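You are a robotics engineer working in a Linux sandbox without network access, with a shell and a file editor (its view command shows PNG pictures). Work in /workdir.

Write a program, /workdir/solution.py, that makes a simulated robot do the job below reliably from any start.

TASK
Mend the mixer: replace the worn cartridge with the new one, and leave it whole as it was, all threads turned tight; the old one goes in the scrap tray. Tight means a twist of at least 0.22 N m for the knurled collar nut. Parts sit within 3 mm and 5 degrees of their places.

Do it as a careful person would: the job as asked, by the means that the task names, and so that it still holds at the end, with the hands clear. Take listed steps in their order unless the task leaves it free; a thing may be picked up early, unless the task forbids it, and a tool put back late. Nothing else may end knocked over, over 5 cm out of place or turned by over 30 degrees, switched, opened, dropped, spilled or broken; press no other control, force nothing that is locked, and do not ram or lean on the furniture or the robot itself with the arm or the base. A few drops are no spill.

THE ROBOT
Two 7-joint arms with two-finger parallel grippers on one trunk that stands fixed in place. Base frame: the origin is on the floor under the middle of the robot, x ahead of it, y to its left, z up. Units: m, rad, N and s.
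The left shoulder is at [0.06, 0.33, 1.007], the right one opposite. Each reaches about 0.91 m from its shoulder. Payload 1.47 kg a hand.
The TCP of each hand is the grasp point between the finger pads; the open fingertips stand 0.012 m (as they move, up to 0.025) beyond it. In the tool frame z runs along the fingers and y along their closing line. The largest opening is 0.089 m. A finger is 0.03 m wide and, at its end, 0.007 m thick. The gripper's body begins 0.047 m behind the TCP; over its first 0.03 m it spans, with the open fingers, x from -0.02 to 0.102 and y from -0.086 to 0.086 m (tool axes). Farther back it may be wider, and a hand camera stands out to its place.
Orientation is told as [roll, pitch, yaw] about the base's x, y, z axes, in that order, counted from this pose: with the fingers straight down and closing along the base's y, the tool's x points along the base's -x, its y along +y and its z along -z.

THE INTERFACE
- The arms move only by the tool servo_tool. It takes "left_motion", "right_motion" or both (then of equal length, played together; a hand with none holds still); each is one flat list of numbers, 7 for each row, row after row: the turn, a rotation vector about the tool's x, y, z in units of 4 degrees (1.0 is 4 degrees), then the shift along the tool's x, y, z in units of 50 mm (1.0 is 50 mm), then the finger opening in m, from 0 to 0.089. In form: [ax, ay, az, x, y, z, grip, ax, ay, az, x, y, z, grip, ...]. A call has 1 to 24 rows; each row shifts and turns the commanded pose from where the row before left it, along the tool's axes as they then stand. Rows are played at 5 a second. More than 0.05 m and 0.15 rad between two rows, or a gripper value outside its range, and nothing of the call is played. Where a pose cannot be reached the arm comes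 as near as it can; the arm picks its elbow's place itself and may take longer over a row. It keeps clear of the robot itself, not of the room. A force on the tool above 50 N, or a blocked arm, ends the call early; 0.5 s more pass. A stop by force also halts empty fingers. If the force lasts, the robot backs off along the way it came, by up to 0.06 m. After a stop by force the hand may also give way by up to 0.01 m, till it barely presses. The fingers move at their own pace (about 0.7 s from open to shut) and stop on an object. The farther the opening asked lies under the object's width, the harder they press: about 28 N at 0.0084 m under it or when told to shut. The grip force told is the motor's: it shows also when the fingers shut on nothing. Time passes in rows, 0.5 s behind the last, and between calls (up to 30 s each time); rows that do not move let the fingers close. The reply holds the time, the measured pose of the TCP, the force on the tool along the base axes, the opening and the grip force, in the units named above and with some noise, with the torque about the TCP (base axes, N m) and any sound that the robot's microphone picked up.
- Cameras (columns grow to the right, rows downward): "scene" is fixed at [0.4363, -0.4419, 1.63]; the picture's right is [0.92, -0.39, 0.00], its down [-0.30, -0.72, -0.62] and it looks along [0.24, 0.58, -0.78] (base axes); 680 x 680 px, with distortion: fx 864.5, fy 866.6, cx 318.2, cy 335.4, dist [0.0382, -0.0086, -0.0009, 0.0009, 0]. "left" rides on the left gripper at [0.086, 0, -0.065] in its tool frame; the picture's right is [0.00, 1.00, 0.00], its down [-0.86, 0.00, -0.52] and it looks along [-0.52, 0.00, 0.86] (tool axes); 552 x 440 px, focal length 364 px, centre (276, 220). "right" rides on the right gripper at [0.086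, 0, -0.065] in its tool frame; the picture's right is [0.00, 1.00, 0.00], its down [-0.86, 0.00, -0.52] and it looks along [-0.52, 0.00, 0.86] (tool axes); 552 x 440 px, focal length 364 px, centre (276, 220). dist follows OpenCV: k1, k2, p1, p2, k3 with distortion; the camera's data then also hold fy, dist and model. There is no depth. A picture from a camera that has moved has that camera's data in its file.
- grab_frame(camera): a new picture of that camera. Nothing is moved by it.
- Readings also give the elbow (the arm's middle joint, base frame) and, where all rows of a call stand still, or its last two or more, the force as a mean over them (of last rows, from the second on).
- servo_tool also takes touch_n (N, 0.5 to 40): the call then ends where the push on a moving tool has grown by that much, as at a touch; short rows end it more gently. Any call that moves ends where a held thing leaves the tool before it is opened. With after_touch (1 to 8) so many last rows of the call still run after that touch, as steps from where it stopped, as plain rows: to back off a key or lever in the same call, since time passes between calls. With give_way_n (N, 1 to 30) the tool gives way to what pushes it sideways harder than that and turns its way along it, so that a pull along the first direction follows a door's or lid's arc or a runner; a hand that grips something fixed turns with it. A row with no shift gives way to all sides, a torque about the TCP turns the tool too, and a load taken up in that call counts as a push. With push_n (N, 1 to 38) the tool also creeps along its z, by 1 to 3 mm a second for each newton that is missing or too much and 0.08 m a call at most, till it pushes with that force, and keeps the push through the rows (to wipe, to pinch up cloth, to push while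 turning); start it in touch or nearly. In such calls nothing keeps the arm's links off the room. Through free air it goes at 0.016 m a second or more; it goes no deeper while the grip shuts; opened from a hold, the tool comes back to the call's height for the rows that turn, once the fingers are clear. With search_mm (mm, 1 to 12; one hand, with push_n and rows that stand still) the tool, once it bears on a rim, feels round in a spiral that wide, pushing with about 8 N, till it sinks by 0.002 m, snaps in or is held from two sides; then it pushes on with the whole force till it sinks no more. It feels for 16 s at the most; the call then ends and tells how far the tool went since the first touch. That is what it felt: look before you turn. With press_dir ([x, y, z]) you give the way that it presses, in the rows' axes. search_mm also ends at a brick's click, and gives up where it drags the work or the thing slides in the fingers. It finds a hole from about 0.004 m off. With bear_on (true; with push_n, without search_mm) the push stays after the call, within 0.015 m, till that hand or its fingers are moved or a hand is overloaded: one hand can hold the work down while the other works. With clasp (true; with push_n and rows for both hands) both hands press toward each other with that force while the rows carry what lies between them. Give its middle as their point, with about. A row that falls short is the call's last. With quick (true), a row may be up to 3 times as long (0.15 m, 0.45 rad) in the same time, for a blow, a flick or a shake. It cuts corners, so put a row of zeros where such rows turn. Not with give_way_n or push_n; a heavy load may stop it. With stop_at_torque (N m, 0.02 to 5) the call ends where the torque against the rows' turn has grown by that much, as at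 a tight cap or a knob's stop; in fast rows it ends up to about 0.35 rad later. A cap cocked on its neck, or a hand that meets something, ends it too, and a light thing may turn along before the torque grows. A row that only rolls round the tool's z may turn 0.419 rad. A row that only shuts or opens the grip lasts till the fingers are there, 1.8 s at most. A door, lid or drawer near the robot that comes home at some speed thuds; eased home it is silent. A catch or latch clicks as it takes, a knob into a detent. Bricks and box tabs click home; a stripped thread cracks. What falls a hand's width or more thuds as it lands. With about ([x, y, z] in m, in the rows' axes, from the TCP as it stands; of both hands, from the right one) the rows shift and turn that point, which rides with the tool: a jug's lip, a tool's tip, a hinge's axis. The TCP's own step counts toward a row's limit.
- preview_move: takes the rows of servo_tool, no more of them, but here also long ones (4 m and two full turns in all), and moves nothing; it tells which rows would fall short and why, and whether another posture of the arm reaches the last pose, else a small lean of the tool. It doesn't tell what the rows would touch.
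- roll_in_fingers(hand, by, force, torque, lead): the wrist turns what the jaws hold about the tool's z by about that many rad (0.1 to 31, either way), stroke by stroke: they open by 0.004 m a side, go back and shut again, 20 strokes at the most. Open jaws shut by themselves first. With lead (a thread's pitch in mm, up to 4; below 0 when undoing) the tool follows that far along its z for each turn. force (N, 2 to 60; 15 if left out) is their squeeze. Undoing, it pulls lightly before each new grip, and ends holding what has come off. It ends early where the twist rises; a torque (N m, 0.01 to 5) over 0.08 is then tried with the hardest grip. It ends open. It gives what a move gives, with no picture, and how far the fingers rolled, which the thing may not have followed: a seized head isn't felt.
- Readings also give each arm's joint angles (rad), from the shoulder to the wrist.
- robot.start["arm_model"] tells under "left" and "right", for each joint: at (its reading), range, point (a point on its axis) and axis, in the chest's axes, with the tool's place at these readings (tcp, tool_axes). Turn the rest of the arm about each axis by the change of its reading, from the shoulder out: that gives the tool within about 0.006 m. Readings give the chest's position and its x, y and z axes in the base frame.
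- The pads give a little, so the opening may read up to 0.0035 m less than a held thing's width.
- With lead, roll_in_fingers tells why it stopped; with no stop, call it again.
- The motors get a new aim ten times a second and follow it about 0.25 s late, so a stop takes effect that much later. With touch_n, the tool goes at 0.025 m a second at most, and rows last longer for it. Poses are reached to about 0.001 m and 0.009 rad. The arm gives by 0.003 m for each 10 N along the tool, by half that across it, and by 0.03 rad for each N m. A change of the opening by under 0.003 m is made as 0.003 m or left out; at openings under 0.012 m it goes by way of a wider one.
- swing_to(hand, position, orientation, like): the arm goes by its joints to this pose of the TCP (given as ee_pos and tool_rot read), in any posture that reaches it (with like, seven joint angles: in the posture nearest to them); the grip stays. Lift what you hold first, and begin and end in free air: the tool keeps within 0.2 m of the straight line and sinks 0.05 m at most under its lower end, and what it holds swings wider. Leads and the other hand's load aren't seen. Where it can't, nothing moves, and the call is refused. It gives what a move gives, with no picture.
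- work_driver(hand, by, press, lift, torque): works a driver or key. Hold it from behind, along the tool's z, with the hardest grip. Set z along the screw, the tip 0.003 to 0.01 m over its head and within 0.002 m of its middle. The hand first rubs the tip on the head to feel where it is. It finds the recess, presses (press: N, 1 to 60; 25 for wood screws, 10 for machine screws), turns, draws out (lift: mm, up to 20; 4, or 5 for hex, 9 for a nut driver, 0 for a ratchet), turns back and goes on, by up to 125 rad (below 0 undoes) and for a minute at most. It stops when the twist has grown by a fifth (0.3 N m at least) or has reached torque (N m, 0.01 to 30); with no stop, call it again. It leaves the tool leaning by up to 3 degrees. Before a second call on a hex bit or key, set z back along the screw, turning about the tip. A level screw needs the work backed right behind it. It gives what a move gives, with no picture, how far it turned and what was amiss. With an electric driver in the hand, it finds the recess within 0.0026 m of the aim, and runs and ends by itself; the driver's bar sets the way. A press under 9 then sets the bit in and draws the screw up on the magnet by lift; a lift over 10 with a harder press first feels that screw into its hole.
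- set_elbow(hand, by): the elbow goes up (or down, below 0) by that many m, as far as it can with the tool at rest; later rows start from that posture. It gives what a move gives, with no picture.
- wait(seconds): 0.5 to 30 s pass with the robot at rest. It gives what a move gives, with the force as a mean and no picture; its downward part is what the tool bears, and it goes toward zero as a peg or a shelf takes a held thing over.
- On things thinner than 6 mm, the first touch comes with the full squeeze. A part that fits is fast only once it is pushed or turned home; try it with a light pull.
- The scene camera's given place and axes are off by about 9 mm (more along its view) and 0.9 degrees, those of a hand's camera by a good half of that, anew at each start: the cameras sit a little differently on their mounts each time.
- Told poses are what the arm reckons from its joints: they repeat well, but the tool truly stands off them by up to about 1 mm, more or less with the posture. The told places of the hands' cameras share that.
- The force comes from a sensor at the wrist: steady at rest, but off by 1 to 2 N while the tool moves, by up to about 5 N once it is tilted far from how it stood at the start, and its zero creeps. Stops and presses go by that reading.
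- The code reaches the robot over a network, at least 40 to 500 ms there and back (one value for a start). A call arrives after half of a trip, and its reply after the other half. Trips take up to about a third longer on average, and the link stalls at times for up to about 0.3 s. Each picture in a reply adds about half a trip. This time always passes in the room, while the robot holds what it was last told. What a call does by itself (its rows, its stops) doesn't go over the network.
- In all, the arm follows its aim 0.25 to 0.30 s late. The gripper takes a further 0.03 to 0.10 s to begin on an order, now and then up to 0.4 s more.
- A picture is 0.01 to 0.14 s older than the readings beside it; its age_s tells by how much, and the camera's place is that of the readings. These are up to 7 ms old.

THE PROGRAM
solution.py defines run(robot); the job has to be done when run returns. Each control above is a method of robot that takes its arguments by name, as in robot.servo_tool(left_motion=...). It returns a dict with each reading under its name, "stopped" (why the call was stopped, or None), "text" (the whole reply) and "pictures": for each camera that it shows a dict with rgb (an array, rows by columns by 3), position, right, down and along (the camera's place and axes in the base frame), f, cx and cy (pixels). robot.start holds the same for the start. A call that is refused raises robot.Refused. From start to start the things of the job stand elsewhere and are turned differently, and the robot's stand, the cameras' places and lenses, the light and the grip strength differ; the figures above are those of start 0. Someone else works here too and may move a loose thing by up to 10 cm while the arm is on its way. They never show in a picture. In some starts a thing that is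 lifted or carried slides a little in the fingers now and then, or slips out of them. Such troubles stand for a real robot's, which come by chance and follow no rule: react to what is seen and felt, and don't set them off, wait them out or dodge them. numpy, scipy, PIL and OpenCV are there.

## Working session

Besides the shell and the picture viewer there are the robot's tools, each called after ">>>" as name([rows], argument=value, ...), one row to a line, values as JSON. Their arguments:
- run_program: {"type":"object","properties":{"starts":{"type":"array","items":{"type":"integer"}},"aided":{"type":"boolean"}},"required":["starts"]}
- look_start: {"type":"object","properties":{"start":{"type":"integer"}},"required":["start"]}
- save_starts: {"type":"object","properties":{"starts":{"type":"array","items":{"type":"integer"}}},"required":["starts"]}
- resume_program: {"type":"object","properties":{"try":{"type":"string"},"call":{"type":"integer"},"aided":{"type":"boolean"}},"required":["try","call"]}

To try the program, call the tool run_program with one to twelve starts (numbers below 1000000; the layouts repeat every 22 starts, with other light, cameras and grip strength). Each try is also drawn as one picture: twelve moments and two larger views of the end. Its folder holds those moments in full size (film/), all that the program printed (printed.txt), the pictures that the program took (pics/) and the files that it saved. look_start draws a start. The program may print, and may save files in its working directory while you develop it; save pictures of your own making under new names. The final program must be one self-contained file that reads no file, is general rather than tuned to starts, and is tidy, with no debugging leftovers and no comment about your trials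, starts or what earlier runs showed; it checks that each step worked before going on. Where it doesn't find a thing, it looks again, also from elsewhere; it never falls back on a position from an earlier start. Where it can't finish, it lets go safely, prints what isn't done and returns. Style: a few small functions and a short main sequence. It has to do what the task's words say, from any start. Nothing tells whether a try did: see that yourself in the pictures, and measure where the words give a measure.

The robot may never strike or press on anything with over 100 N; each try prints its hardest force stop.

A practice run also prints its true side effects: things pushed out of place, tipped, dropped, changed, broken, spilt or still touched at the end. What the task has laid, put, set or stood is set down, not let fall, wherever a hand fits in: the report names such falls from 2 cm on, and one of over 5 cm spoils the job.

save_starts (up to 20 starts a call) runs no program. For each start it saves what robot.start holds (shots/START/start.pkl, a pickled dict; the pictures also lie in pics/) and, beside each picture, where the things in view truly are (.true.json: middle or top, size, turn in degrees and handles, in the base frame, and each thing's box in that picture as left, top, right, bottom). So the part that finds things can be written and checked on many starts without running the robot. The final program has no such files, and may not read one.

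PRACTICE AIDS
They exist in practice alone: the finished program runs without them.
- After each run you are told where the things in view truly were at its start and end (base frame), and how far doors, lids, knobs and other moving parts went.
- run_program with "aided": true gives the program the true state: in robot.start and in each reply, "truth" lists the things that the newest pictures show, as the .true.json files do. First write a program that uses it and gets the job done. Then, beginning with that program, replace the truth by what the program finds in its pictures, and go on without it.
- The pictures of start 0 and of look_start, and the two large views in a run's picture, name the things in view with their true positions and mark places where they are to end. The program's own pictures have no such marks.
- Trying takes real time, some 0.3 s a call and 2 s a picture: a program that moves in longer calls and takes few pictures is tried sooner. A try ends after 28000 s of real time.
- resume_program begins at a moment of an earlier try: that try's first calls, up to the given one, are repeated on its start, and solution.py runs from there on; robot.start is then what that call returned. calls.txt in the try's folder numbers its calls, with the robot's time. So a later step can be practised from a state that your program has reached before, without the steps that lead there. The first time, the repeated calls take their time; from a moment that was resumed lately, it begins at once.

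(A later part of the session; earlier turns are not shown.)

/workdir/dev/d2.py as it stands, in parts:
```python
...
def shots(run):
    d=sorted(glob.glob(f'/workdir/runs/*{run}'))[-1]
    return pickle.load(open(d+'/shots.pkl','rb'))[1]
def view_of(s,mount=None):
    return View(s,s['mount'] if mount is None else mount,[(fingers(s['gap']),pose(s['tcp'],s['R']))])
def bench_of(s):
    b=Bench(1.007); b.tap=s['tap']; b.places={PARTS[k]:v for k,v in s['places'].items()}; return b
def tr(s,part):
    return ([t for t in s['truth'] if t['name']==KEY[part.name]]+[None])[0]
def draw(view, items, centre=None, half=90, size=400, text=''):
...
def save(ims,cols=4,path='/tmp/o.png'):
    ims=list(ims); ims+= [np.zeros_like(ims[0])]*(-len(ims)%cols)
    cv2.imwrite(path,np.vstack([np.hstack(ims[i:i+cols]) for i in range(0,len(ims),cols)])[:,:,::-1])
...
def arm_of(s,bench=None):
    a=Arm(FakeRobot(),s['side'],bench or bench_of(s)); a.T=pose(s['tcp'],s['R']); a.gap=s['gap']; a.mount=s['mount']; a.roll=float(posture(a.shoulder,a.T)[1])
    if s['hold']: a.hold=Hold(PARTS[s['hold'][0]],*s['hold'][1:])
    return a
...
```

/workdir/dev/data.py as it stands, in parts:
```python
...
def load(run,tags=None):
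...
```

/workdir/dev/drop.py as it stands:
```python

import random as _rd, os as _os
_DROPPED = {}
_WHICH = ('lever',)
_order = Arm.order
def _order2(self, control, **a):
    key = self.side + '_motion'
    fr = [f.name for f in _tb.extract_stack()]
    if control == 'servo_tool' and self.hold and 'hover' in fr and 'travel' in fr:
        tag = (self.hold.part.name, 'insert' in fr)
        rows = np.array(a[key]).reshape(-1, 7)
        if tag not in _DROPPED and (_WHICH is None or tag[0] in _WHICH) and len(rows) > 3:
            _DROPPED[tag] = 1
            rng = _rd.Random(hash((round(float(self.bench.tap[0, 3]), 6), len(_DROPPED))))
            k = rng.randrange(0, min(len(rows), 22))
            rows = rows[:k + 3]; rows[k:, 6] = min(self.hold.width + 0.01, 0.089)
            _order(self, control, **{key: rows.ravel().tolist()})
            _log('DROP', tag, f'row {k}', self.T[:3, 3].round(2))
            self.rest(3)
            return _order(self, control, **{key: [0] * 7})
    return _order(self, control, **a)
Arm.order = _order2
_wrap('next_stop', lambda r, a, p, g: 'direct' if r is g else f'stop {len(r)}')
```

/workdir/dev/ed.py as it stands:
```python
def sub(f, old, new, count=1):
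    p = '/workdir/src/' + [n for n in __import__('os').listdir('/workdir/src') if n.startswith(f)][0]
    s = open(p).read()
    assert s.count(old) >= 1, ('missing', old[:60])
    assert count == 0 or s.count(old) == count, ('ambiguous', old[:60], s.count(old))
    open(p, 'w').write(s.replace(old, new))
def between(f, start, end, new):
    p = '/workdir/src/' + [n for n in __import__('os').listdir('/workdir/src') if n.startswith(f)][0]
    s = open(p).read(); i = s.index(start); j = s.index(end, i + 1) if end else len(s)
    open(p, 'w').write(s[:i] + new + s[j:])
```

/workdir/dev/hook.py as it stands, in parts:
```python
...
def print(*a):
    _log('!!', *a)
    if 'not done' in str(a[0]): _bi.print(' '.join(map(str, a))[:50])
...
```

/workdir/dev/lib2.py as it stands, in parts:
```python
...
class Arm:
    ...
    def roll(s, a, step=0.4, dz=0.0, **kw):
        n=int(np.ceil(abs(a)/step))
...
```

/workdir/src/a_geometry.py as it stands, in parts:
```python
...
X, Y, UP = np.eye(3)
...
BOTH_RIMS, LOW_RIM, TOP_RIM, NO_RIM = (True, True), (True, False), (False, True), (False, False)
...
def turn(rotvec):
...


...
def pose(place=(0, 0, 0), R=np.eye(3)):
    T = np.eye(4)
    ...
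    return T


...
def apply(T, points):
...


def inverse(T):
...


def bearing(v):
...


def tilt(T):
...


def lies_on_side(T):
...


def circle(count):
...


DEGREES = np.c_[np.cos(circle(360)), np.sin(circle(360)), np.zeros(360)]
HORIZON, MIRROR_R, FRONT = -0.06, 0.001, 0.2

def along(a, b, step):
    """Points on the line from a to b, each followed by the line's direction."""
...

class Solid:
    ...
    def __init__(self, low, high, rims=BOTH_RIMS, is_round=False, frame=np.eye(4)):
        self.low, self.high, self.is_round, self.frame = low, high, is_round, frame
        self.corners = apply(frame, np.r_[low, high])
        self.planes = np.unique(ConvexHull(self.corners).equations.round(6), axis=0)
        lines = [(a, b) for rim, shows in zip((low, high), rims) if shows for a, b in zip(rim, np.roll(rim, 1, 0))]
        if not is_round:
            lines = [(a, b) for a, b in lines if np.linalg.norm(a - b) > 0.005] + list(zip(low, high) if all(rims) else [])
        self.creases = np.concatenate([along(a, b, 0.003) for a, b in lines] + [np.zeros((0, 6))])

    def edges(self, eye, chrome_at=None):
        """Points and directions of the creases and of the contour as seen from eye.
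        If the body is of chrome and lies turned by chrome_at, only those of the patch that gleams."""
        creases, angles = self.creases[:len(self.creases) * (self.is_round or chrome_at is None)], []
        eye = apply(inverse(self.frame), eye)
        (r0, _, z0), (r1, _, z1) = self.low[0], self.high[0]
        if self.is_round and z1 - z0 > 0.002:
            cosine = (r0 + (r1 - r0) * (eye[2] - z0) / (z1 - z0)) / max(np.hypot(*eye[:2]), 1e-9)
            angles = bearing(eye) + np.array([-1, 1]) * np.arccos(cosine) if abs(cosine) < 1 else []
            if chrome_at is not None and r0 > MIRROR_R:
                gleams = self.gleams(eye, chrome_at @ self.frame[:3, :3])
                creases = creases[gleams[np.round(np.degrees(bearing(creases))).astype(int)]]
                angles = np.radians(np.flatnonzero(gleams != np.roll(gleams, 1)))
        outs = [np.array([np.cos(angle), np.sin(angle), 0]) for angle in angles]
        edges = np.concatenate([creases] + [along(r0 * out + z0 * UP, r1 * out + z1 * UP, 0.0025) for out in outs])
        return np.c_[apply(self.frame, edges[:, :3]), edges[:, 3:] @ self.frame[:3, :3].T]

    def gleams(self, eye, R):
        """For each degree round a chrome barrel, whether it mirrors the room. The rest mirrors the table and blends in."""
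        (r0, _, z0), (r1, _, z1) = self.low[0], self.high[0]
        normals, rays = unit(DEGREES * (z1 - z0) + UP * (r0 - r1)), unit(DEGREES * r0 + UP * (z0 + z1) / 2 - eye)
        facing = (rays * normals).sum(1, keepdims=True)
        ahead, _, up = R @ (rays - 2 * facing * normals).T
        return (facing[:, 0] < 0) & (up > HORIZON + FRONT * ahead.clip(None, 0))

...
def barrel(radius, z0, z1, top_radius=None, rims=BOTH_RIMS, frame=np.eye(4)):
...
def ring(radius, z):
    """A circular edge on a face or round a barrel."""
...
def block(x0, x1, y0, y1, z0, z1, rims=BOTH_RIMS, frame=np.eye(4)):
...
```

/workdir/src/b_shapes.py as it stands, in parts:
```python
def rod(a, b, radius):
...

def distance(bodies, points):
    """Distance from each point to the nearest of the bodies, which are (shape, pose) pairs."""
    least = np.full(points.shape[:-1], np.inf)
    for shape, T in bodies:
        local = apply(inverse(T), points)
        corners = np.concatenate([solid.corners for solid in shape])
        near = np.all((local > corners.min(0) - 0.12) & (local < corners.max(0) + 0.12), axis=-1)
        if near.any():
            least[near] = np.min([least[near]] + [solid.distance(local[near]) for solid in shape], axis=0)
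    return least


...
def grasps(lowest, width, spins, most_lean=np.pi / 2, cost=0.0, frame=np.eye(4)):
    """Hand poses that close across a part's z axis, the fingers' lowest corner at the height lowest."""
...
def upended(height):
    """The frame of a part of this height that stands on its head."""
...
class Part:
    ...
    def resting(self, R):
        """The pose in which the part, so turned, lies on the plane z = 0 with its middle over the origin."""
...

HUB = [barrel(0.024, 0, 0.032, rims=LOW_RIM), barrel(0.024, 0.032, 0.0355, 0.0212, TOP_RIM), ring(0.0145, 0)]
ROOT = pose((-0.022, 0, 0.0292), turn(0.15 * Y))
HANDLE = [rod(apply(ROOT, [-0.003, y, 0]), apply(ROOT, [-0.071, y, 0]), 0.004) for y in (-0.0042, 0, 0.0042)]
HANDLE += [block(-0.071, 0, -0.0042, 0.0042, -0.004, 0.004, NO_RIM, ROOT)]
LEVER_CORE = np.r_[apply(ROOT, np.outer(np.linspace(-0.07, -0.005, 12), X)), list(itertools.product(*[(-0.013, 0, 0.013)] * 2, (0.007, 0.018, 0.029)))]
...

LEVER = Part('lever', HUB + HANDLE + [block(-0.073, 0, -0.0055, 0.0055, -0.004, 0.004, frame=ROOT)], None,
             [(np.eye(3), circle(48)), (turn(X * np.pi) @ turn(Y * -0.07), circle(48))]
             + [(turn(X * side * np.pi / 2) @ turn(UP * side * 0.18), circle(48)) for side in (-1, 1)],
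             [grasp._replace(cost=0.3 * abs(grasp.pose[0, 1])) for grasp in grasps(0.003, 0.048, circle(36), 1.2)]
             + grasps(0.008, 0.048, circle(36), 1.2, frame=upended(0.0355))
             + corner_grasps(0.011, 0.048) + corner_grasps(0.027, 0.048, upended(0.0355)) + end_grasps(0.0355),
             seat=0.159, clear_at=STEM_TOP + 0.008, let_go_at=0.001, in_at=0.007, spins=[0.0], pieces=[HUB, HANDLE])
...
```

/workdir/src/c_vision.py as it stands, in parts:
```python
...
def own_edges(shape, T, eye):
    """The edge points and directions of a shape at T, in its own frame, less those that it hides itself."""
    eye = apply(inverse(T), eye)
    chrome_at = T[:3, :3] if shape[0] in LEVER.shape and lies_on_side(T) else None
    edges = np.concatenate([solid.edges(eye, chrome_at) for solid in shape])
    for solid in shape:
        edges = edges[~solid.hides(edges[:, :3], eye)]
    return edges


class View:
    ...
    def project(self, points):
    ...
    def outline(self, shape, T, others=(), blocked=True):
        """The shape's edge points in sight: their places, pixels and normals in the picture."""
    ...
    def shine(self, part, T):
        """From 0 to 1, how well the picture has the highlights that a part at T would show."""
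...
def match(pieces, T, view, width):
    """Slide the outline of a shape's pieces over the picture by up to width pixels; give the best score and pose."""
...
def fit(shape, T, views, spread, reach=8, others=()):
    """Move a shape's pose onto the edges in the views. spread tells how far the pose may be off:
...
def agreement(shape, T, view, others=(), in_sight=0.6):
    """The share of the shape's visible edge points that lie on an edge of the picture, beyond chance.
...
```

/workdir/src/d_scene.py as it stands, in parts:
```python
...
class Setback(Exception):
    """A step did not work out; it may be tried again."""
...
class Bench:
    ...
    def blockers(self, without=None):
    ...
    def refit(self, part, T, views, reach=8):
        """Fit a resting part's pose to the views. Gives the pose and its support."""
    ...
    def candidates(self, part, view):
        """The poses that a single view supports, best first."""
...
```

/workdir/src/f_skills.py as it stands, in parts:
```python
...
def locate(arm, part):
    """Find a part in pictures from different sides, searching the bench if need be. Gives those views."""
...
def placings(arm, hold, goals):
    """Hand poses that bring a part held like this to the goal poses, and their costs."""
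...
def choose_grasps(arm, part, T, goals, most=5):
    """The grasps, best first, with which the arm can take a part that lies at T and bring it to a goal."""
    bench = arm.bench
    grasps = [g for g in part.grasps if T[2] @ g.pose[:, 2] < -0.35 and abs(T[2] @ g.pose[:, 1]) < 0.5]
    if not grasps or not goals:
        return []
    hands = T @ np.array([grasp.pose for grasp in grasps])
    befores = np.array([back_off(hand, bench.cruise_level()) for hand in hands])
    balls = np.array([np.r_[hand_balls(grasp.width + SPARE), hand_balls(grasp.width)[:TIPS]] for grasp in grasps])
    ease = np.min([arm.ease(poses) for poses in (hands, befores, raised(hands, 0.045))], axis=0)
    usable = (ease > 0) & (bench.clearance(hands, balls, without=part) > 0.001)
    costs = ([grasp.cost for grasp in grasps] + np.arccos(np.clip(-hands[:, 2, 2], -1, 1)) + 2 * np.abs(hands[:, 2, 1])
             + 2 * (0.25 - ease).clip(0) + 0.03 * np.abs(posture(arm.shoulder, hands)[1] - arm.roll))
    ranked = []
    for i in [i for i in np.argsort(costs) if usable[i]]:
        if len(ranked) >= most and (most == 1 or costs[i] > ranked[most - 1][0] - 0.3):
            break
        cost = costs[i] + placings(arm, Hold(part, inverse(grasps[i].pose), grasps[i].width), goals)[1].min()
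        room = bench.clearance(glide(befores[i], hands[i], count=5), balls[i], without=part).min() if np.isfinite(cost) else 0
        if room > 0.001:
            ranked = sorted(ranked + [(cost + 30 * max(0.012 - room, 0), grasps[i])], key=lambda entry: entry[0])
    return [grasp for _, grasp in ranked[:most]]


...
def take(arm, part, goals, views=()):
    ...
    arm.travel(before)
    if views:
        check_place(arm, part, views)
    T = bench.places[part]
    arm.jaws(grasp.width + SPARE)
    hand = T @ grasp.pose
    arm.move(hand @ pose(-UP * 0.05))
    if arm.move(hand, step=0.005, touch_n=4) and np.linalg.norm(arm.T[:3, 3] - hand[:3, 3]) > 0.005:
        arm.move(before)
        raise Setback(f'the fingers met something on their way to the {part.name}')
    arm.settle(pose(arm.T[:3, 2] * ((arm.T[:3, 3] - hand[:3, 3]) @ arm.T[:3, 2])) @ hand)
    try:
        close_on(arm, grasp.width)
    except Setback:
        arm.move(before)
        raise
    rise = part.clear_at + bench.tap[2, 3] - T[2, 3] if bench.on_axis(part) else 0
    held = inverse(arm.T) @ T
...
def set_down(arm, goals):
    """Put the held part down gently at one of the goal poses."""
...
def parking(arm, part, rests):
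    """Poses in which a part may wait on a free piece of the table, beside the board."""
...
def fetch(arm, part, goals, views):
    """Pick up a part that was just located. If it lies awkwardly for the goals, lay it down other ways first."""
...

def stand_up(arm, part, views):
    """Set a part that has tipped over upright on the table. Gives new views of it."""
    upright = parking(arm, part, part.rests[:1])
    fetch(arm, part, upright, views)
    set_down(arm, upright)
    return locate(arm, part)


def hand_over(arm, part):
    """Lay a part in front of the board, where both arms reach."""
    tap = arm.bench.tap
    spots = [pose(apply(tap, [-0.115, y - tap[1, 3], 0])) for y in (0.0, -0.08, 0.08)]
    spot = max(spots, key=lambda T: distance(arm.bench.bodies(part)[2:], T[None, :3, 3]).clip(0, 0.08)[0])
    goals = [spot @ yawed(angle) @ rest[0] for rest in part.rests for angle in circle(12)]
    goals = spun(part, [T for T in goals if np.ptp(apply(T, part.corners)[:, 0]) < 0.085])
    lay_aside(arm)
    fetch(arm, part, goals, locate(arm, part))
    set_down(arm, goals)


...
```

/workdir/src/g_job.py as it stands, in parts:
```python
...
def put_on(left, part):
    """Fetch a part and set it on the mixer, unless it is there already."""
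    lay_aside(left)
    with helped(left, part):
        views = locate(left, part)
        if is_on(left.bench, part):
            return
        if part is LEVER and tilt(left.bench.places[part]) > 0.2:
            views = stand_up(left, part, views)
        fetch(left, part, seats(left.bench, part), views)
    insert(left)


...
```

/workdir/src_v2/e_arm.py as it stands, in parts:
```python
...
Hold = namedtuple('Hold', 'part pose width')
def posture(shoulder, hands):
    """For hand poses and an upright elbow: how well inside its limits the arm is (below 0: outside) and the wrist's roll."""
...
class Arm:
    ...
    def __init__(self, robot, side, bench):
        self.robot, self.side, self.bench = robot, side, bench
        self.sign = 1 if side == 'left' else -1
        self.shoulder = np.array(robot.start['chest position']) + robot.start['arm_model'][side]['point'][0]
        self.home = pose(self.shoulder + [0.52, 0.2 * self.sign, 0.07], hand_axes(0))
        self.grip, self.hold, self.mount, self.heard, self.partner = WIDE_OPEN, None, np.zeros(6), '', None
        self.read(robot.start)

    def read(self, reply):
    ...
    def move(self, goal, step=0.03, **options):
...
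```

```bash
cd /workdir; dev/lg 042_start93 130 | sed -n '/^374/,$p' | grep -v "grip_nut\|inspect\|twist\|touch_top\|release\|next_stop" | head -50; dev/lg 042_start66 130 | grep -B3 -A6 "cannot be" | grep -v "inspect" | head -24
```

```text
374 !! the new cartridge slipped out of the fingers
382 locate[28] new ca true [0.528, 0.158, 0.758] y130 t90 err [0.2 0.3 0.5] y52 t89 sup [0.51, 0.41] 
409 take[29] l p[0.5269 0.1564 0.7923] lean6 roll1.92/2.03 g0.0345 
443 search 19s [-0.0013, 0.0003, -0.0002] 
482 key_in[33] [[0.679, 0.07, 0.889], 91.0, 0] 
501 locate[35] collar true [0.646, 0.252, 0.764] y-146 t0 err [-0.2 0.2 1.3] y-90 t2 sup [0.6, 0.53] 
522 ~ stopped in row 4 (left hand): the held thing left the tool; the commanded pose is now the measured one [-0.056, 0.572, 0.267
523 !! the collar nut slipped out of the fingers
533 locate[38] collar true [0.641, 0.258, 0.764] y-142 t0 err [-0.3 0.9 1. ] y-90 t1 sup [0.62, 0.59] 
553 take[39] l p[0.6407 0.2592 0.8025] lean12 roll-1.23/-1.28 g0.0508 
705 is_seated[42] True 0.74 -129.0 
732 locate[44] lever true [0.577, 0.229, 0.758] y89 t90 err [0.5 0.8 1.8] y-3 t85 sup [0.26, 0.33] cpu15.4
787 locate[46] lever true [0.577, 0.229, 0.758] y89 t90 err [0.4 0.8 0.2] y0 t89 sup [0.29, 0.41] cpu13.9
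810 take[47] r p[0.5641 0.265 0.8041] lean35 roll-1.80/-1.81 g0.0472 
833 !! the lever cannot be taken as it lies
844 locate[52] lever true [0.566, -0.002, 0.758] y62 t90 err [0.6 1.4 2. ] y-28 t89 sup [0.34, 0.34] 
885 locate[54] lever true [0.566, -0.002, 0.758] y62 t90 err [1.2 2.3 0.6] y-28 t90 sup [0.26, 0.22] cpu11.9
914 take[55] r p[0.5713 0.0368 0.804 ] lean35 roll-1.36/-1.27 g0.0476 
938 !! the lever cannot be taken as it lies
959 locate[60] lever true [0.567, -0.001, 0.758] y62 t90 err [ 0.4 -0.8 2.1] y-27 t90 sup [0.27, 0.39] cpu11.2
1009 locate[63] lever true [0.567, -0.001, 0.758] y62 t90 err [0.7 0.3 0.9] y-28 t90 sup [0.19, 0.39, 0.26] cpu15.8
1041 take[64] r p[0.572 0.0385 0.803 ] lean33 roll1.67/1.78 g0.0476 
1062 !! the lever cannot be taken as it lies
1666 locate[108] lever true [0.581, -0.013, 0.763] y150 t138 err [ 0. -0.8 -3.1] y-25 t154 sup [0.34, 0.14] cpu66.3
1700 take[109] r p[0.5869 0.0266 0.8021] lean19 roll-1.96/-2.05 g0.0480 
1701 !! the lever cannot be brought to its place as it is held
1733 locate[116] lever true [0.618, -0.341, 0.757] y60 t175 err [ 0.9 -0.1 0.6] y-120 t175 sup [0.57, 0.53] 
1750 take[117] r p[ 0.6512 -0.3592 0.7955] lean5 roll0.24/0.32 g0.0472 
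1769 !! the lever is nowhere to be seen
1771 !! not done: refitting the lever
1771 END cpu 599
690 touch_top[34] 0.158 0.3 tapz 0.7387 abs -1.0 
712 locate[36] lever true [0.637, 0.275, 0.774] y-76 t0 err [ 0.3 -2.8 -2.4] y-75 t9 sup [0.32, 0.38] cpu14.2
745 locate[38] lever true [0.637, 0.275, 0.774] y-76 t0 err [-2.2 0.3 -0.9] y-76 t1 sup [0.43, 0.39] cpu6.8
745 !! the lever cannot be taken as it lies
770 !! the lever cannot be taken as it lies
792 locate[40] lever true [0.637, 0.275, 0.774] y-76 t0 err [-0.5 -0.8 0.6] y-75 t4 sup [0.4, 0.36] cpu16.9
792 next_stop[40] direct 
818 take[41] l p[0.6698 0.2831 0.7969] lean2 roll-0.23/-0.32 g0.0479 
823 ~ heard: thud 
823 DROP ('lever', True) row 8 [0.68 0.18 0.96]
```

```bash
cd /workdir; export OMP_NUM_THREADS=1 OPENBLAS_NUM_THREADS=1; cat > /tmp/a.py <<'E'
exec(open('/workdir/dev/d2.py').read())
S=shots('042_start63'); s=S[40]; a=arm_of(s); b=a.bench; b.places.pop(LEVER,None)
names=['up','down','side-','side+']
P=[parking(a,LEVER,[r]) for r in LEVER.rests]
for lean in (0.2,0.3,0.4,0.5,0.6):
    G=parking(a,LEVER,[[LEVER.resting(turn(X*side*lean))] for side in (-1,1)])
    out=[]
    for i in (2,3):
        gs=[(T,choose_grasps(a,LEVER,T,G,most=1)) for T in P[i][::2]]
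        gs=[(T,g[0]) for T,g in gs if g]
        out.append(len(gs))
        if gs:
            T,g=gs[0]; H,c=placings(a,Hold(LEVER,inverse(g.pose),g.width),G)
            out.append(f"pick {np.degrees(np.pi-tilt(T@g.pose)):.0f} put {np.degrees(np.pi-tilt(H[c.argmin()])):.0f} cost {g.cost:.1f}")
    print(lean,out)
E
python3 /tmp/a.py
```

```text
0.2 [5, 'pick 56 put 25 cost 0.5', 4, 'pick 56 put 25 cost 0.5']
0.3 [6, 'pick 45 put 28 cost 0.5', 6, 'pick 45 put 28 cost 0.5']
0.4 [8, 'pick 45 put 23 cost 0.5', 9, 'pick 45 put 23 cost 0.5']
0.5 [12, 'pick 35 put 27 cost 0.5', 12, 'pick 35 put 27 cost 0.5']
0.6 [12, 'pick 25 put 31 cost 0.5', 12, 'pick 25 put 31 cost 0.5']
```

```bash
cd /workdir; cat > /tmp/e.py <<'E'
exec(open('/workdir/dev/ed.py').read())
between('f','def stand_up(','def hand_over','''def right_lever(arm, views):
    """Right the lever after it has tipped over: set down leaning, it settles on its foot. Gives new views of it."""
    leaning = parking(arm, LEVER, [[LEVER.resting(turn(X * lean))] for lean in (-0.5, 0.5)])
    fetch(arm, LEVER, leaning, views)
    set_down(arm, leaning)
    return locate(arm, LEVER)


''')
sub('g',"""tilt(left.bench.places[part]) > 0.2:
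            views = stand_up(left, part, views)""","""tilt(left.bench.places[part]) > 0.7:
            views = right_lever(left, views)""")
sub('b',"             + grasps(0.008, 0.048, circle(36), 1.2, frame=upended(0.0355))\n","             + grasps(0.01, 0.048, circle(36), 0.4, cost=0.6) + grasps(0.008, 0.048, circle(36), 1.2, frame=upended(0.0355))\n")
sub('f',"""0.03 * np.abs(posture(arm.shoulder, hands)[1] - arm.roll))
    ranked = []""","""0.03 * np.abs(posture(arm.shoulder, hands)[1] - arm.roll)
             + sum(np.exp(-np.abs(hands - hand).max(axis=(1, 2)) / 0.25) for hand in arm.failed_grasps))
    ranked = []""")
sub('f',"""        arm.move(before)
        raise Setback(f'the fingers met""","""        arm.failed_grasps.append(hand)
        arm.move(before)
        raise Setback(f'the fingers met""")
sub('e',"        self.read(robot.start)\n","        self.failed_grasps = []\n        self.read(robot.start)\n")
E
python3 /tmp/e.py; dev/build dev/drop.py
```

```text
1759 solution.py
```

>>> run_program(starts=[63,70,93,78], aided=true)

```text
start 63: the program ran to its end; ended at 1308 s after 713 calls; force stops 0; side effects: none; picture: runs/043_start63/film.png
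truly, at the start (base frame, m): new cartridge middle [0.561, 0.283, 0.757], turned -93.0 degrees; knurled collar nut middle [0.68, 0.07, 0.884], turned -90.0 degrees; tap lever middle [0.644, 0.07, 0.921], turned -90.0 degrees; scrap tray inside top [0.755, -0.162, 0.756], turned -90.0 degrees
truly, at the end (base frame, m): knurled collar nut middle [0.681, 0.07, 0.885], turned -63.0 degrees; tap lever middle [0.645, 0.07, 0.921], turned -91.0 degrees

start 70: the program ran to its end; ended at 819 s after 533 calls; force stops 0; side effects: none; picture: runs/043_start70/film.png
truly, at the start (base frame, m): new cartridge middle [0.561, 0.371, 0.757], turned 94.0 degrees; knurled collar nut middle [0.68, 0.12, 0.884], turned -90.0 degrees; tap lever middle [0.644, 0.12, 0.921], turned -90.0 degrees; scrap tray inside top [0.755, -0.112, 0.756], turned -90.0 degrees; mixer tap middle [0.68, 0.076, 0.819], turned -90.0 degrees
truly, at the end (base frame, m): knurled collar nut middle [0.681, 0.12, 0.885], turned 173.0 degrees; tap lever middle [0.645, 0.119, 0.921], turned -89.0 degrees; worn cartridge middle [0.757, -0.111, 0.793], turned -120.0 degrees; scrap tray inside top [0.755, -0.112, 0.756], turned -90.0 degrees

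start 93: the program ran to its end; ended at 1766 s after 1123 calls; force stops 0; side effects: none; picture: runs/043_start93/film.png
truly, at the start (base frame, m): new cartridge middle [0.57, 0.207, 0.777], turned 88.0 degrees; knurled collar nut middle [0.68, 0.07, 0.884], turned -90.0 degrees; tap lever middle [0.644, 0.07, 0.921], turned -90.0 degrees; scrap tray inside top [0.755, -0.162, 0.756], turned -90.0 degrees
truly, at the end (base frame, m): knurled collar nut middle [0.681, 0.07, 0.885], turned -3.0 degrees; tap lever middle [0.645, 0.069, 0.921], turned -89.0 degrees; worn cartridge middle [0.759, -0.163, 0.793], turned -89.0 degrees; scrap tray inside top [0.755, -0.162, 0.756], turned -90.0 degrees

start 78: the program ran to its end; ended at 836 s after 518 calls; force stops 0; side effects: none; picture: runs/043_start78/film.png
truly, at the start (base frame, m): new cartridge middle [0.729, 0.241, 0.789], turned 138.0 degrees; knurled collar nut middle [0.68, 0.07, 0.884], turned -90.0 degrees; tap lever middle [0.644, 0.07, 0.921], turned -90.0 degrees; scrap tray inside top [0.755, -0.162, 0.756], turned -90.0 degrees
truly, at the end (base frame, m): knurled collar nut middle [0.68, 0.07, 0.885], turned 174.0 degrees; tap lever middle [0.644, 0.07, 0.921], turned -90.0 degrees; worn cartridge middle [0.756, -0.164, 0.793], turned -105.0 degrees; scrap tray inside top [0.755, -0.162, 0.756], turned -90.0 degrees
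```

```bash
cd /workdir; dev/drops 043 | cut -c1-300; for s in 63 93; do echo "== $s"; dev/lg 043_start$s 125 | tac | sed '/is_seated/q' | tac | grep -v "touch_top\|next_stop\|inspect\|~" | head -42; done
```

```text
== 043_start63

103 lever, False row 2 [0.67 0.14 0.96] !s -> lever [0.565, 0.185, 0.757] y43 t175 cpu5.3 !the fingers closed to 0 mm instead of 51 mm STOP !the lever is no longer where it was
1192 lever, True row 17 [0.64 0.22 0.84] !s -> lever [0.656, 0.213, 0.777] y25 t3 cpu12.5
== 043_start70

99 lever, False row 11 [0.67 0.31 0.87] !s -> lever [0.639, 0.253, 0.774] y-79 t0 cpu3.8 STOP
733 lever, True row 5 [0.66 0.37 0.82] !s -> lever [0.626, 0.416, 0.762] y-56 t0 cpu2.7
== 043_start78

105 lever, False row 21 [0.65 0.46 0.87] !s -> lever [0.623, 0.396, 0.762] y-51 t0 cpu3.2 !the lever is no longer where it was
701 lever, True row 4 [0.7 0.34 0.82] !s -> lever [0.692, 0.368, 0.762] y-49 t0 cpu2.7 !the lever does not sit as it did
== 043_start93

100 lever, False row 1 [0.67 0.13 0.97] !s -> lever [0.553, 0.043, 0.757] y-78 t175 cpu8.2 !s STOP
1533 lever, True row 19 [0.66 0.15 0.94] !s -> lever [0.613, 0.28, 0.765] y53 t179 cpu3.0 STOP ! the lever is no longer where it was
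== 63
860 is_seated[37] True 0.55 -63.0 
890 locate[39] lever true [0.565, 0.185, 0.757] y43 t175 err [-0. 0.5 2.1] y-137 t172 sup [0.4, 0.32] cpu20.8
933 take[40] l p[0.5765 0.147 0.7974] lean38 roll1.15/1.18 g0.0473 
955 release[43] l p[0.5917 0.3805 0.8039] lean51 roll-2.13/-2.19 g0.0619 
975 locate[45] lever true [0.626, 0.426, 0.758] y178 t90 err [ 1.6 -0.2 -1. ] y89 t88 sup [0.34, 0.33] cpu9.8
980 !! the lever is no longer where it was
1014 locate[49] lever true [0.626, 0.426, 0.758] y178 t90 err [ 0.7 -1.1 -1.4] y87 t88 sup [0.28, 0.11, 0.27] cpu29.7
1044 take[50] l p[0.5914 0.4177 0.804 ] lean33 roll-0.86/-0.82 g0.0476 
1057 release[53] l p[0.5886 0.3753 0.8126] lean29 roll-2.12/-2.22 g0.0619 
1155 locate[61] lever true [0.62, 0.439, 0.762] y135 t0 err [-0.5 0.3 -1.8] y-225 t1 sup [0.32, 0.4] cpu73.9
1184 take[62] l p[0.5935 0.4139 0.7863] lean11 roll-0.78/-0.80 g0.0476 
1192 DROP ('lever', True) row 17 [0.64 0.22 0.84]
1195 !! the lever slipped out of the fingers
1205 locate[65] lever true [0.656, 0.213, 0.777] y25 t3 err [-1.1 0.1 -1.1] y24 t4 sup [0.4, 0.32] cpu12.5
1237 take[66] l p[0.6411 0.2453 0.8002] lean7 roll-2.16/-2.26 g0.0479 
1254 release[69] l p[0.6689 0.0696 0.9913] lean11 roll-0.50/-0.45 g0.0623 
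1264 locate[71] lever true [0.645, 0.071, 0.922] y-91 t0 err [0.6 0.2 1.8] y-91 t3 sup [0.4, 0.31] 
1280 press_home[71] [[0.645, 0.07, 0.921], -91.0, 0] 
1299 locate[73] lever true [0.645, 0.07, 0.921] y-91 t0 err [-0. 0.2 0.7] y-90 t2 sup [0.23, 0.34] cpu12.8
1308 END cpu 206
== 93
1361 is_seated[36] True 0.49 -3.0 
1382 locate[38] lever true [0.553, 0.043, 0.757] y-78 t175 err [0.7 0.5 0.9] y-258 t174 sup [0.46, 0.55] 
1410 take[39] l p[0.5168 0.033 0.7985] lean26 roll0.49/0.57 g0.0472 
1428 release[42] l p[0.5835 0.4931 0.7814] lean68 roll2.42/2.51 g0.0616 
1439 locate[44] lever true [0.62, 0.429, 0.758] y-1 t90 err [1.5 1. 1.2] y89 t88 sup [0.31, 0.32] cpu10.3
1469 take[45] l p[0.5851 0.4415 0.8031] lean34 roll0.98/0.96 g0.0472 
1490 release[49] l p[0.5694 0.4726 0.8155] lean27 roll2.18/2.30 g0.0616 
1501 locate[51] lever true [0.617, 0.418, 0.762] y54 t0 err [ 0.5 0.1 -0.3] y54 t1 sup [0.52, 0.48] cpu2.9
1526 take[52] l p[0.5898 0.4383 0.7876] lean11 roll-2.27/-2.46 g0.0480 
1533 DROP ('lever', True) row 19 [0.66 0.15 0.94]
1536 !! the lever slipped out of the fingers
1544 locate[55] lever true [0.613, 0.28, 0.765] y53 t179 err [ 0.7 -0.8 -1. ] y-127 t180 sup [0.5, 0.66] cpu3.0
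1571 take[56] l p[0.6444 0.2601 0.8089] lean22 roll-0.72/-0.68 g0.0472 
1591 release[59] l p[0.5827 0.4908 0.7834] lean67 roll2.29/2.51 g0.0616 
1607 locate[61] lever true [0.62, 0.429, 0.758] y0 t90 err [ 1.4 1.2 -0.7] y-268 t87 sup [0.33, 0.3] cpu16.3
1623 !! the lever is no longer where it was
1633 locate[64] lever true [0.62, 0.429, 0.758] y0 t90 err [2.1 1.7 0.8] y-268 t91 sup [0.27, 0.38] 
1653 take[65] l p[0.5835 0.44 0.8013] lean40 roll-2.28/-2.35 g0.0472 
1669 release[68] l p[0.5716 0.468 0.819 ] lean22 roll-1.01/-0.95 g0.0624 
1681 locate[70] lever true [0.62, 0.419, 0.762] y58 t0 err [-0.4 0.7 -0.6] y58 t1 sup [0.63, 0.55] cpu2.9
1701 take[71] l p[0.5899 0.4386 0.7869] lean10 roll-2.34/-2.37 g0.0472 
1722 release[74] l p[0.6731 0.0712 0.9896] lean8 roll-0.41/-0.24 g0.0616 
1735 locate[76] lever true [0.645, 0.069, 0.922] y-89 t0 err [-0.3 0.6 2.6] y-89 t3 sup [0.43, 0.38] 
1749 press_home[76] [[0.645, 0.069, 0.921], -89.0, 0] 
1758 locate[78] lever true [0.645, 0.069, 0.921] y-89 t0 err [0.5 0.6 0.1] y-89 t1 sup [0.35, 0.44] 
1766 END cpu 91
```

```bash
cd /workdir; export OMP_NUM_THREADS=1 OPENBLAS_NUM_THREADS=1; dev/nuts 043 | cut -c1-520; dev/lg 043_start78 140 | grep -B7 -A6 "does not sit" | grep -v next_stop; cat > /tmp/a.py <<'E'
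exec(open('/workdir/dev/d2.py').read())
S=shots('043_start63'); ims=[]
for i in range(54,62):
    s=S[i]; v=view_of(s); t=tr(s,LEVER)
    ims.append(draw(v,[],None,size=330,text=f"{i} {t['centre']} y{t['yaw']} t{t['tilt']}"))
save(ims,4)
E
python3 /tmp/a.py
```

```text
043_start63: <the lever slipped out of the fingers> KEY <the fingers closed to 0 mm instead of 51 mm> 79 79 153 -134 -61 13 87 72 T(0.48)72 F(-0.01)75 75 1 -72 -145 141 68 -61 12 85 159 -128 -52 T(0.48)-63 T(0.55)-63 T(0.55)-63 <the lever is no longer where it was> <the lever slipped out of the fingers> 
043_start70: <the lever slipped out of the fingers> KEY 175 175 -112 -38 35 110 -173 T(0.43)173 T(0.47)173 T(0.47)173 <the lever slipped out of the fingers> 
043_start78: <the lever slipped out of the fingers> KEY 176 176 -110 -37 37 110 -175 T(0.45)174 T(0.45)174 T(0.45)174 <the lever is no longer where it was> <the lever slipped out of the fingers> <the lever does not sit as it did> 
043_start93: <the lever slipped out of the fingers> <the collar nut slipped out of the fingers> -170 -170 KEY 98 98 171 -116 -42 31 105 107 T(0.56)72 F(-0.04)75 75 -3 -76 -150 136 63 -69 5 78 151 -134 -61 -61 T(0.39)-70 F(0.18)-71 F(0.18)-71 -70 -143 143 69 -4 -77 151 -135 -62 11 84 159 137 T(0.39)132 F(-0.04)135 135 62 -11 -85 -159 129 -2 71 145 -142 -68 8 T(0.44)-3 T(0.49)-3 T(0.49)-3 <the lever slipped out of the fingers> <the lever is no longer where it was> 
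751 inspect[48] lever true [0.645, 0.07, 0.922] y-90 t0 err [-0.4 -0.4 -1.7] y-90 t0 in hand [-31.5 -16.8 2.2] sup 0.43 
755 release[48] l p[0.6685 0.0645 0.9921] lean11 roll-0.99/-1.03 g0.0624 
766 locate[50] lever true [0.644, 0.07, 0.922] y-90 t0 err [-0. -0.3 3. ] y-90 t3 sup [0.46, 0.35] 
776 touch_top[50] 0.194 1.2 tapz 0.7391 abs 0.3 
778 ~ heard: snap 
780 press_home[50] [[0.644, 0.07, 0.921], -90.0, 0] 
792 locate[52] lever true [0.644, 0.07, 0.921] y-90 t0 err [ 0.9 0.8 -0.2] y-90 t5 sup [0.31, 0.45] 
792 !! the lever does not sit as it did
800 locate[54] lever true [0.644, 0.07, 0.921] y-90 t0 err [ 0.7 -1.2 -1.1] y-89 t1 sup [0.37, 0.52] 
810 locate[56] lever true [0.644, 0.07, 0.921] y-90 t0 err [ 0.4 -1.2 -0.8] y-90 t1 sup [0.36, 0.51] 
818 touch_top[56] 0.194 0.1 tapz 0.7391 abs -0.8 
819 press_home[56] [[0.644, 0.07, 0.921], -90.0, 0] 
829 locate[58] lever true [0.644, 0.07, 0.921] y-90 t0 err [ 0.9 -1.2 -0.9] y-89 t0 sup [0.41, 0.51] 
836 END cpu 40
```

View /tmp/o.png

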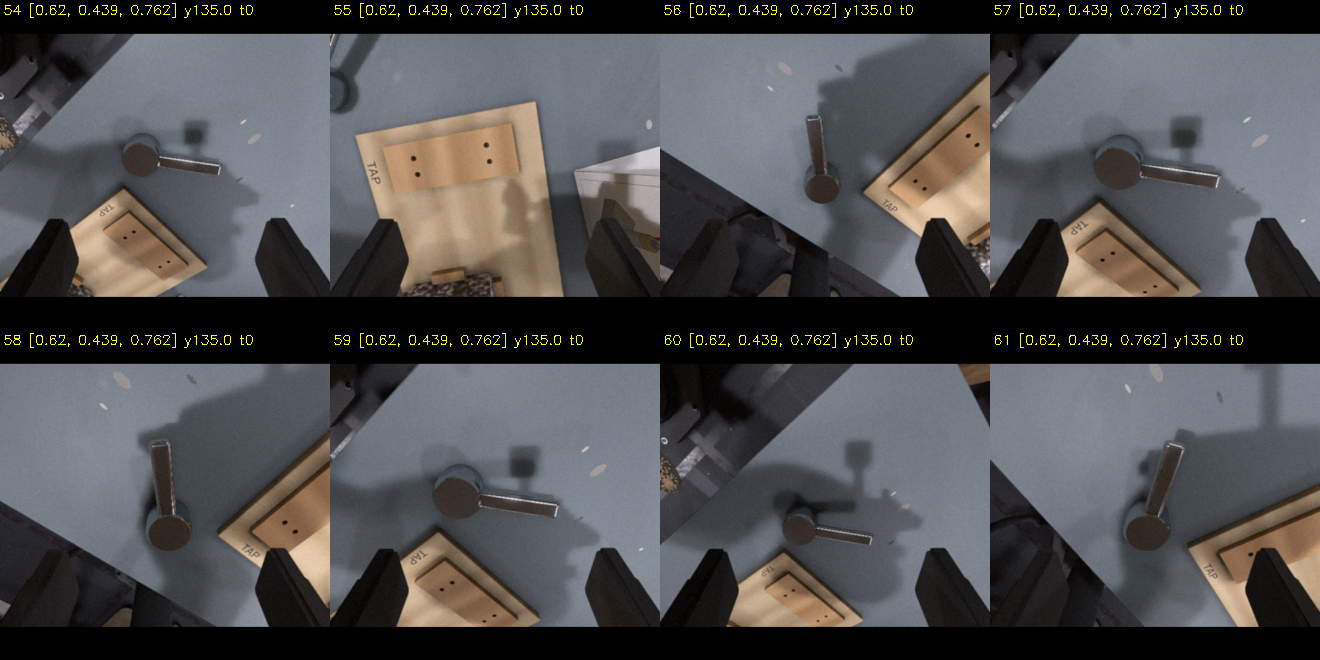

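```bash
cd /workdir; export OMP_NUM_THREADS=1 OPENBLAS_NUM_THREADS=1; cat > /tmp/a.py <<'E'
exec(open('/workdir/dev/d2.py').read())
S=shots('043_start63'); T0=S[62]['places']['lever']; ims=[]
for i in (54,56,57,58):
    s=S[i]; v=view_of(s); b=bench_of(s)
    T,sup=b.refit(LEVER,T0,[v],4)
    print(i,'true',round(sup,2),[round(agreement(p,T,v,[(HUB,T)]),2) for p in LEVER.pieces],'shine',v.shine(LEVER,T).round(2),'match',round(match(LEVER.pieces,T0,v,10)[0],2), 'own', np.round([len(v.outline(p,T0,blocked=False)[0]) for p in LEVER.pieces]))
    C=b.candidates(LEVER,v)
    print('   ',[(round(b.refit(LEVER,T,[v],3)[1],2),round(np.linalg.norm(T[:3,3]-T0[:3,3])*1000),round(np.degrees(tilt(T)))) for T in C])
    ims.append(draw(v,[(LEVER.shape,T)],apply(T0,LEVER.middle),half=90,size=330))
    ims.append(draw(v,[(LEVER.shape,C[0])],apply(C[0],LEVER.middle),half=90,size=330))
save(ims,4)
E
python3 /tmp/a.py | sed 's/np.float64//g'
```

```text
54 true 0.22 [(0.44), (0.15)] shine 0.85 match 1.04 own [65 48]
    [((0.24), 226, 8), ((0.23), 2, 1), ((0.17), 31, 92), ((0.21), 2, 1)]
56 true 0.47 [(0.52), (0.6)] shine 0.85 match 1.23 own [65 48]
    [((0.47), 1, 1), ((0.13), 74, 4), ((0.15), 16, 36)]
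57 true 0.22 [(0.45), (0.14)] shine 0.85 match 1.05 own [64 48]
    [((0.23), 2, 1), ((0.18), 39, 171), ((0.18), 38, 172), ((0.15), 1, 0)]
58 true 0.32 [(0.48), (0.29)] shine 0.85 match 1.05 own [67 48]
    [((0.33), 3, 1), ((0.33), 1, 3), ((0.28), 1, 0), ((0.17), 31, 91)]
```

View /tmp/o.png

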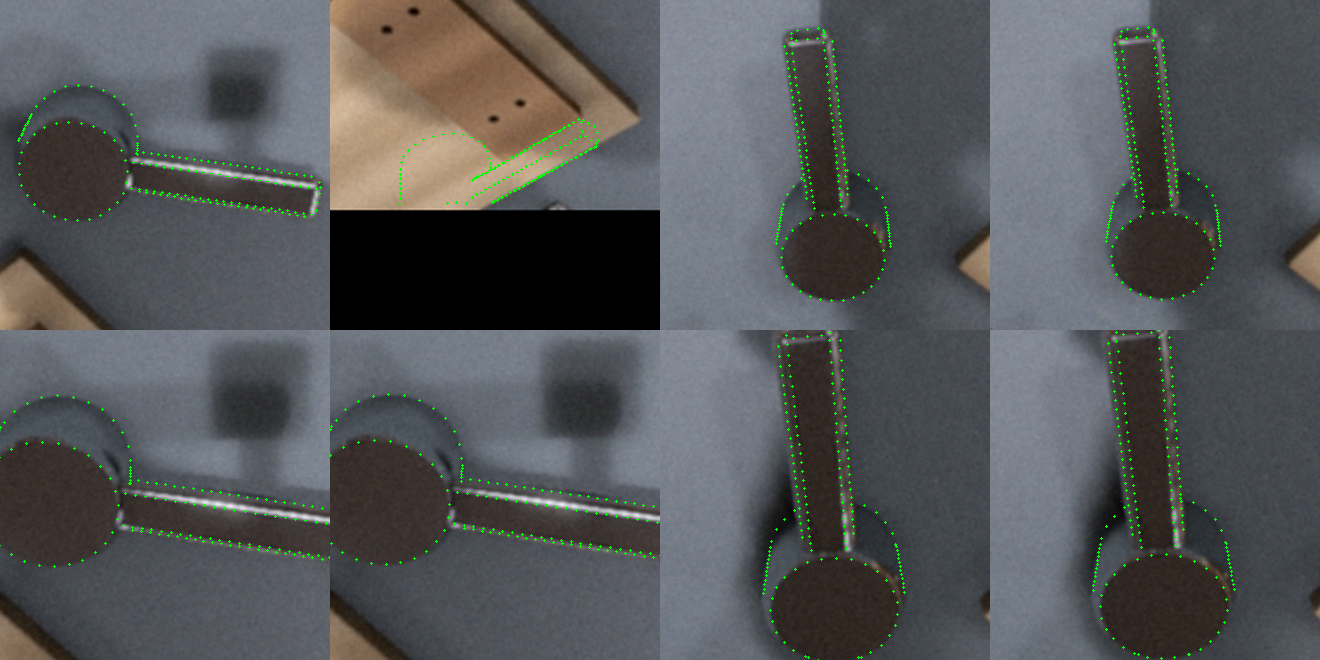

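```bash
cd /workdir; export OMP_NUM_THREADS=1 OPENBLAS_NUM_THREADS=1; cat > dev/s4.py <<'E'
exec(open('/workdir/dev/d2.py').read())
from multiprocessing import Pool
if not os.path.exists('/tmp/up.pkl'):
    U=[]
    for d in sorted(glob.glob('/workdir/runs/03[19]_*'))+sorted(glob.glob('/workdir/runs/04*')):
        S=pickle.load(open(d+'/shots.pkl','rb'))[1]
        for i,s in enumerate(S):
            t=tr(s,LEVER)
            if not t or s['tap'] is None or not (t['tilt']<6 or t['tilt']>170): continue
            c=np.array(t['centre']); v=view_of(s); px=v.project(c)
            held=bool(s['hold']) and s['hold'][0]=='lever'
            if s['hold'] and not held: continue
            if not held and not (np.all((px>[90,70])&(px<v.size-[90,110])) and np.linalg.norm(v.eye-c)<0.36): continue
            R=turn(UP*np.radians(t['yaw']+90)) if t['tilt']<6 else turn(UP*np.radians(t['yaw']-90))@turn(X*np.pi)@turn(Y*-0.07)
            T=pose(c-R@LEVER.middle,R)
            U.append(('held' if held else 'mixer' if c[2]>0.9 else 'up' if t['tilt']<6 else 'down',T,s))
    pickle.dump(U,open('/tmp/up.pkl','wb'))
U=pickle.load(open('/tmp/up.pkl','rb'))
def one(e):
    kind,T0,s=e; v=view_of(s); b=bench_of(s); o=b.blockers(LEVER)
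    T=fit(LEVER.shape,T0,[v],([0.03,0.03,0.1],[0.004,0.004,0.002]),6,o)
    return [agreement(HUB,T,v,o),agreement(HANDLE,T,v,o+[(HUB,T)]),abs(np.degrees(bearing((T0[:3,:3].T@T[:3,0])))),1000*np.linalg.norm((T-T0)[:2,3])]
R=np.array(Pool(2).map(one,U))
for k in ('up','down','mixer','held'):
    r=R[[e[0]==k for e in U]]
    print(k,len(r),'hub',np.percentile(r[:,0],[5,25,50]).round(2),'handle',np.percentile(r[:,1],[5,25,50]).round(2),'yaw',np.percentile(r[:,2],[50,90]).round(1),'pos',np.percentile(r[:,3],[50,90]).round(1))
E
python3 dev/s4.py; rm -rf src_v3; cp -r src src_v3; cat > /tmp/e.py <<'E'
exec(open('/workdir/dev/ed.py').read())
between('a','    def edges(self, eye, chrome_at=None):','    def gleams(', '''    def edges(self, eye, R):
        """Points and directions of the creases and of the contour as seen from eye, the body's shape being turned by R."""
        creases, angles = self.creases, []
        eye, R = apply(inverse(self.frame), eye), R @ self.frame[:3, :3]
        (r0, _, z0), (r1, _, z1) = self.low[0], self.high[0]
        if self.is_chrome and lies_on_side(R):
            gleams = self.gleams(eye, R)
            creases = creases[gleams[np.degrees(bearing(creases)).astype(int)]]
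            angles = np.radians(np.flatnonzero(gleams != np.roll(gleams, 1)))
        elif self.is_round and z1 - z0 > 0.002:
            cosine = (r0 + (r1 - r0) * (eye[2] - z0) / (z1 - z0)) / max(np.hypot(*eye[:2]), 1e-9)
            angles = bearing(eye) + np.array([-1, 1]) * np.arccos(cosine) if abs(cosine) < 1 else []
        outs = [np.array([np.cos(angle), np.sin(angle), 0]) for angle in angles]
        edges = np.concatenate([creases] + [along(r0 * out + z0 * UP, r1 * out + z1 * UP, 0.0025) for out in outs])
        return np.c_[apply(self.frame, edges[:, :3]), edges[:, 3:] @ self.frame[:3, :3].T]

''')
sub('a',"self.low, self.high, self.is_round, self.frame = low, high, is_round, frame","self.low, self.high, self.is_round, self.frame, self.is_chrome = low, high, is_round, frame, False")
sub('a','def distance(bodies, points):','''def chrome(*barrels):
    for solid in barrels:
        solid.is_chrome = True
    return list(barrels)


def distance(bodies, points):''')
sub('a','HORIZON, MIRROR_R, FRONT = -0.06, 0.001, 0.2','HORIZON, FRONT = -0.06, 0.2')
sub('b',"HUB = [barrel(0.024, 0, 0.032, rims=LOW_RIM), barrel(0.024, 0.032, 0.0355, 0.0212, TOP_RIM), ring(0.0145, 0)]","HUB = chrome(barrel(0.024, 0, 0.032, rims=LOW_RIM), barrel(0.024, 0.032, 0.0355, 0.0212, TOP_RIM)) + [ring(0.0145, 0)]")
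sub('b',"HANDLE = [rod(apply(ROOT, [-0.003, y, 0]), apply(ROOT, [-0.071, y, 0]), 0.004) for y in (-0.0042, 0, 0.0042)]","HANDLE = chrome(*(rod(apply(ROOT, [-0.003, y, 0]), apply(ROOT, [-0.073, y, 0]), 0.004) for y in (-0.0042, 0.0042)))")
sub('b',"HANDLE += [block(-0.071, 0, -0.0042, 0.0042, -0.004, 0.004, NO_RIM, ROOT)]","HANDLE += [block(-0.073, 0, -0.0042, 0.0042, -0.004, 0.004, NO_RIM, ROOT)]")
sub('b',"HUB + HANDLE + [block(-0.073, 0, -0.0055, 0.0055, -0.004, 0.004, frame=ROOT)]","HUB + HANDLE")
sub('c',"    chrome_at = T[:3, :3] if shape[0] in LEVER.shape and lies_on_side(T) else None\n","")
sub('c',"solid.edges(eye, chrome_at)","solid.edges(eye, T[:3, :3])")
E
python3 /tmp/e.py; python3 dev/s4.py
```

```text
Traceback (most recent call last):
  File "/workdir/dev/s4.py", line 6, in <module>
    S=pickle.load(open(d+'/shots.pkl','rb'))[1]
                  ~~~~^^^^^^^^^^^^^^^^^^^^^
FileNotFoundError: [Errno 2] No such file or directory: '/workdir/runs/040_start76/shots.pkl'
Traceback (most recent call last):
  File "/tmp/e.py", line 20, in <module>
    sub('a','def distance(bodies, points):','''def chrome(*barrels):
    ~~~^^^^^^^^^^^^^^^^^^^^^^^^^^^^^^^^^^^^^^^^^^^^^^^^^^^^^^^^^^^^^
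  File "<string>", line 4, in sub
AssertionError: ('missing', 'def distance(bodies, points):')
Traceback (most recent call last):
  File "/workdir/dev/s4.py", line 6, in <module>
    S=pickle.load(open(d+'/shots.pkl','rb'))[1]
                  ~~~~^^^^^^^^^^^^^^^^^^^^^
FileNotFoundError: [Errno 2] No such file or directory: '/workdir/runs/040_start76/shots.pkl'
```

```bash
cd /workdir; export OMP_NUM_THREADS=1 OPENBLAS_NUM_THREADS=1; cp src_v3/* src/; sed -i "s#runs/04\*#runs/04[1-9]*#" dev/s4.py; python3 dev/s4.py; sed -i "s/^sub('a','def distance(bodies/sub('b','def distance(bodies/" /tmp/e.py; grep -l "def distance(bodies" src/*; python3 /tmp/e.py; python3 dev/s4.py
```

```text
up 174 hub [0.3  0.43 0.51] handle [0.13 0.34 0.43] yaw [0.4 1. ] pos [0.9 1.9]
down 59 hub [0.35 0.47 0.6 ] handle [0.19 0.32 0.44] yaw [0.6 1.5] pos [1.2 2.3]
mixer 299 hub [0.02 0.2  0.36] handle [-0.01  0.31  0.41] yaw [0.5 1.7] pos [2.  4.5]
held 183 hub [0.11 0.45 0.5 ] handle [0. 0. 0.] yaw [0.4 1.5] pos [0.8 1.6]
src/b_shapes.py
up 174 hub [0.32 0.43 0.51] handle [0.31 0.44 0.53] yaw [0.7 1.5] pos [1.  1.9]
down 59 hub [0.38 0.49 0.61] handle [0.34 0.44 0.49] yaw [0.9 1.4] pos [1.  1.8]
mixer 299 hub [0.05 0.19 0.36] handle [0.06 0.32 0.46] yaw [0.8 1.9] pos [2.2 4.6]
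held 183 hub [0.1  0.44 0.5 ] handle [0. 0. 0.] yaw [0.6 1.8] pos [0.8 1.7]
```

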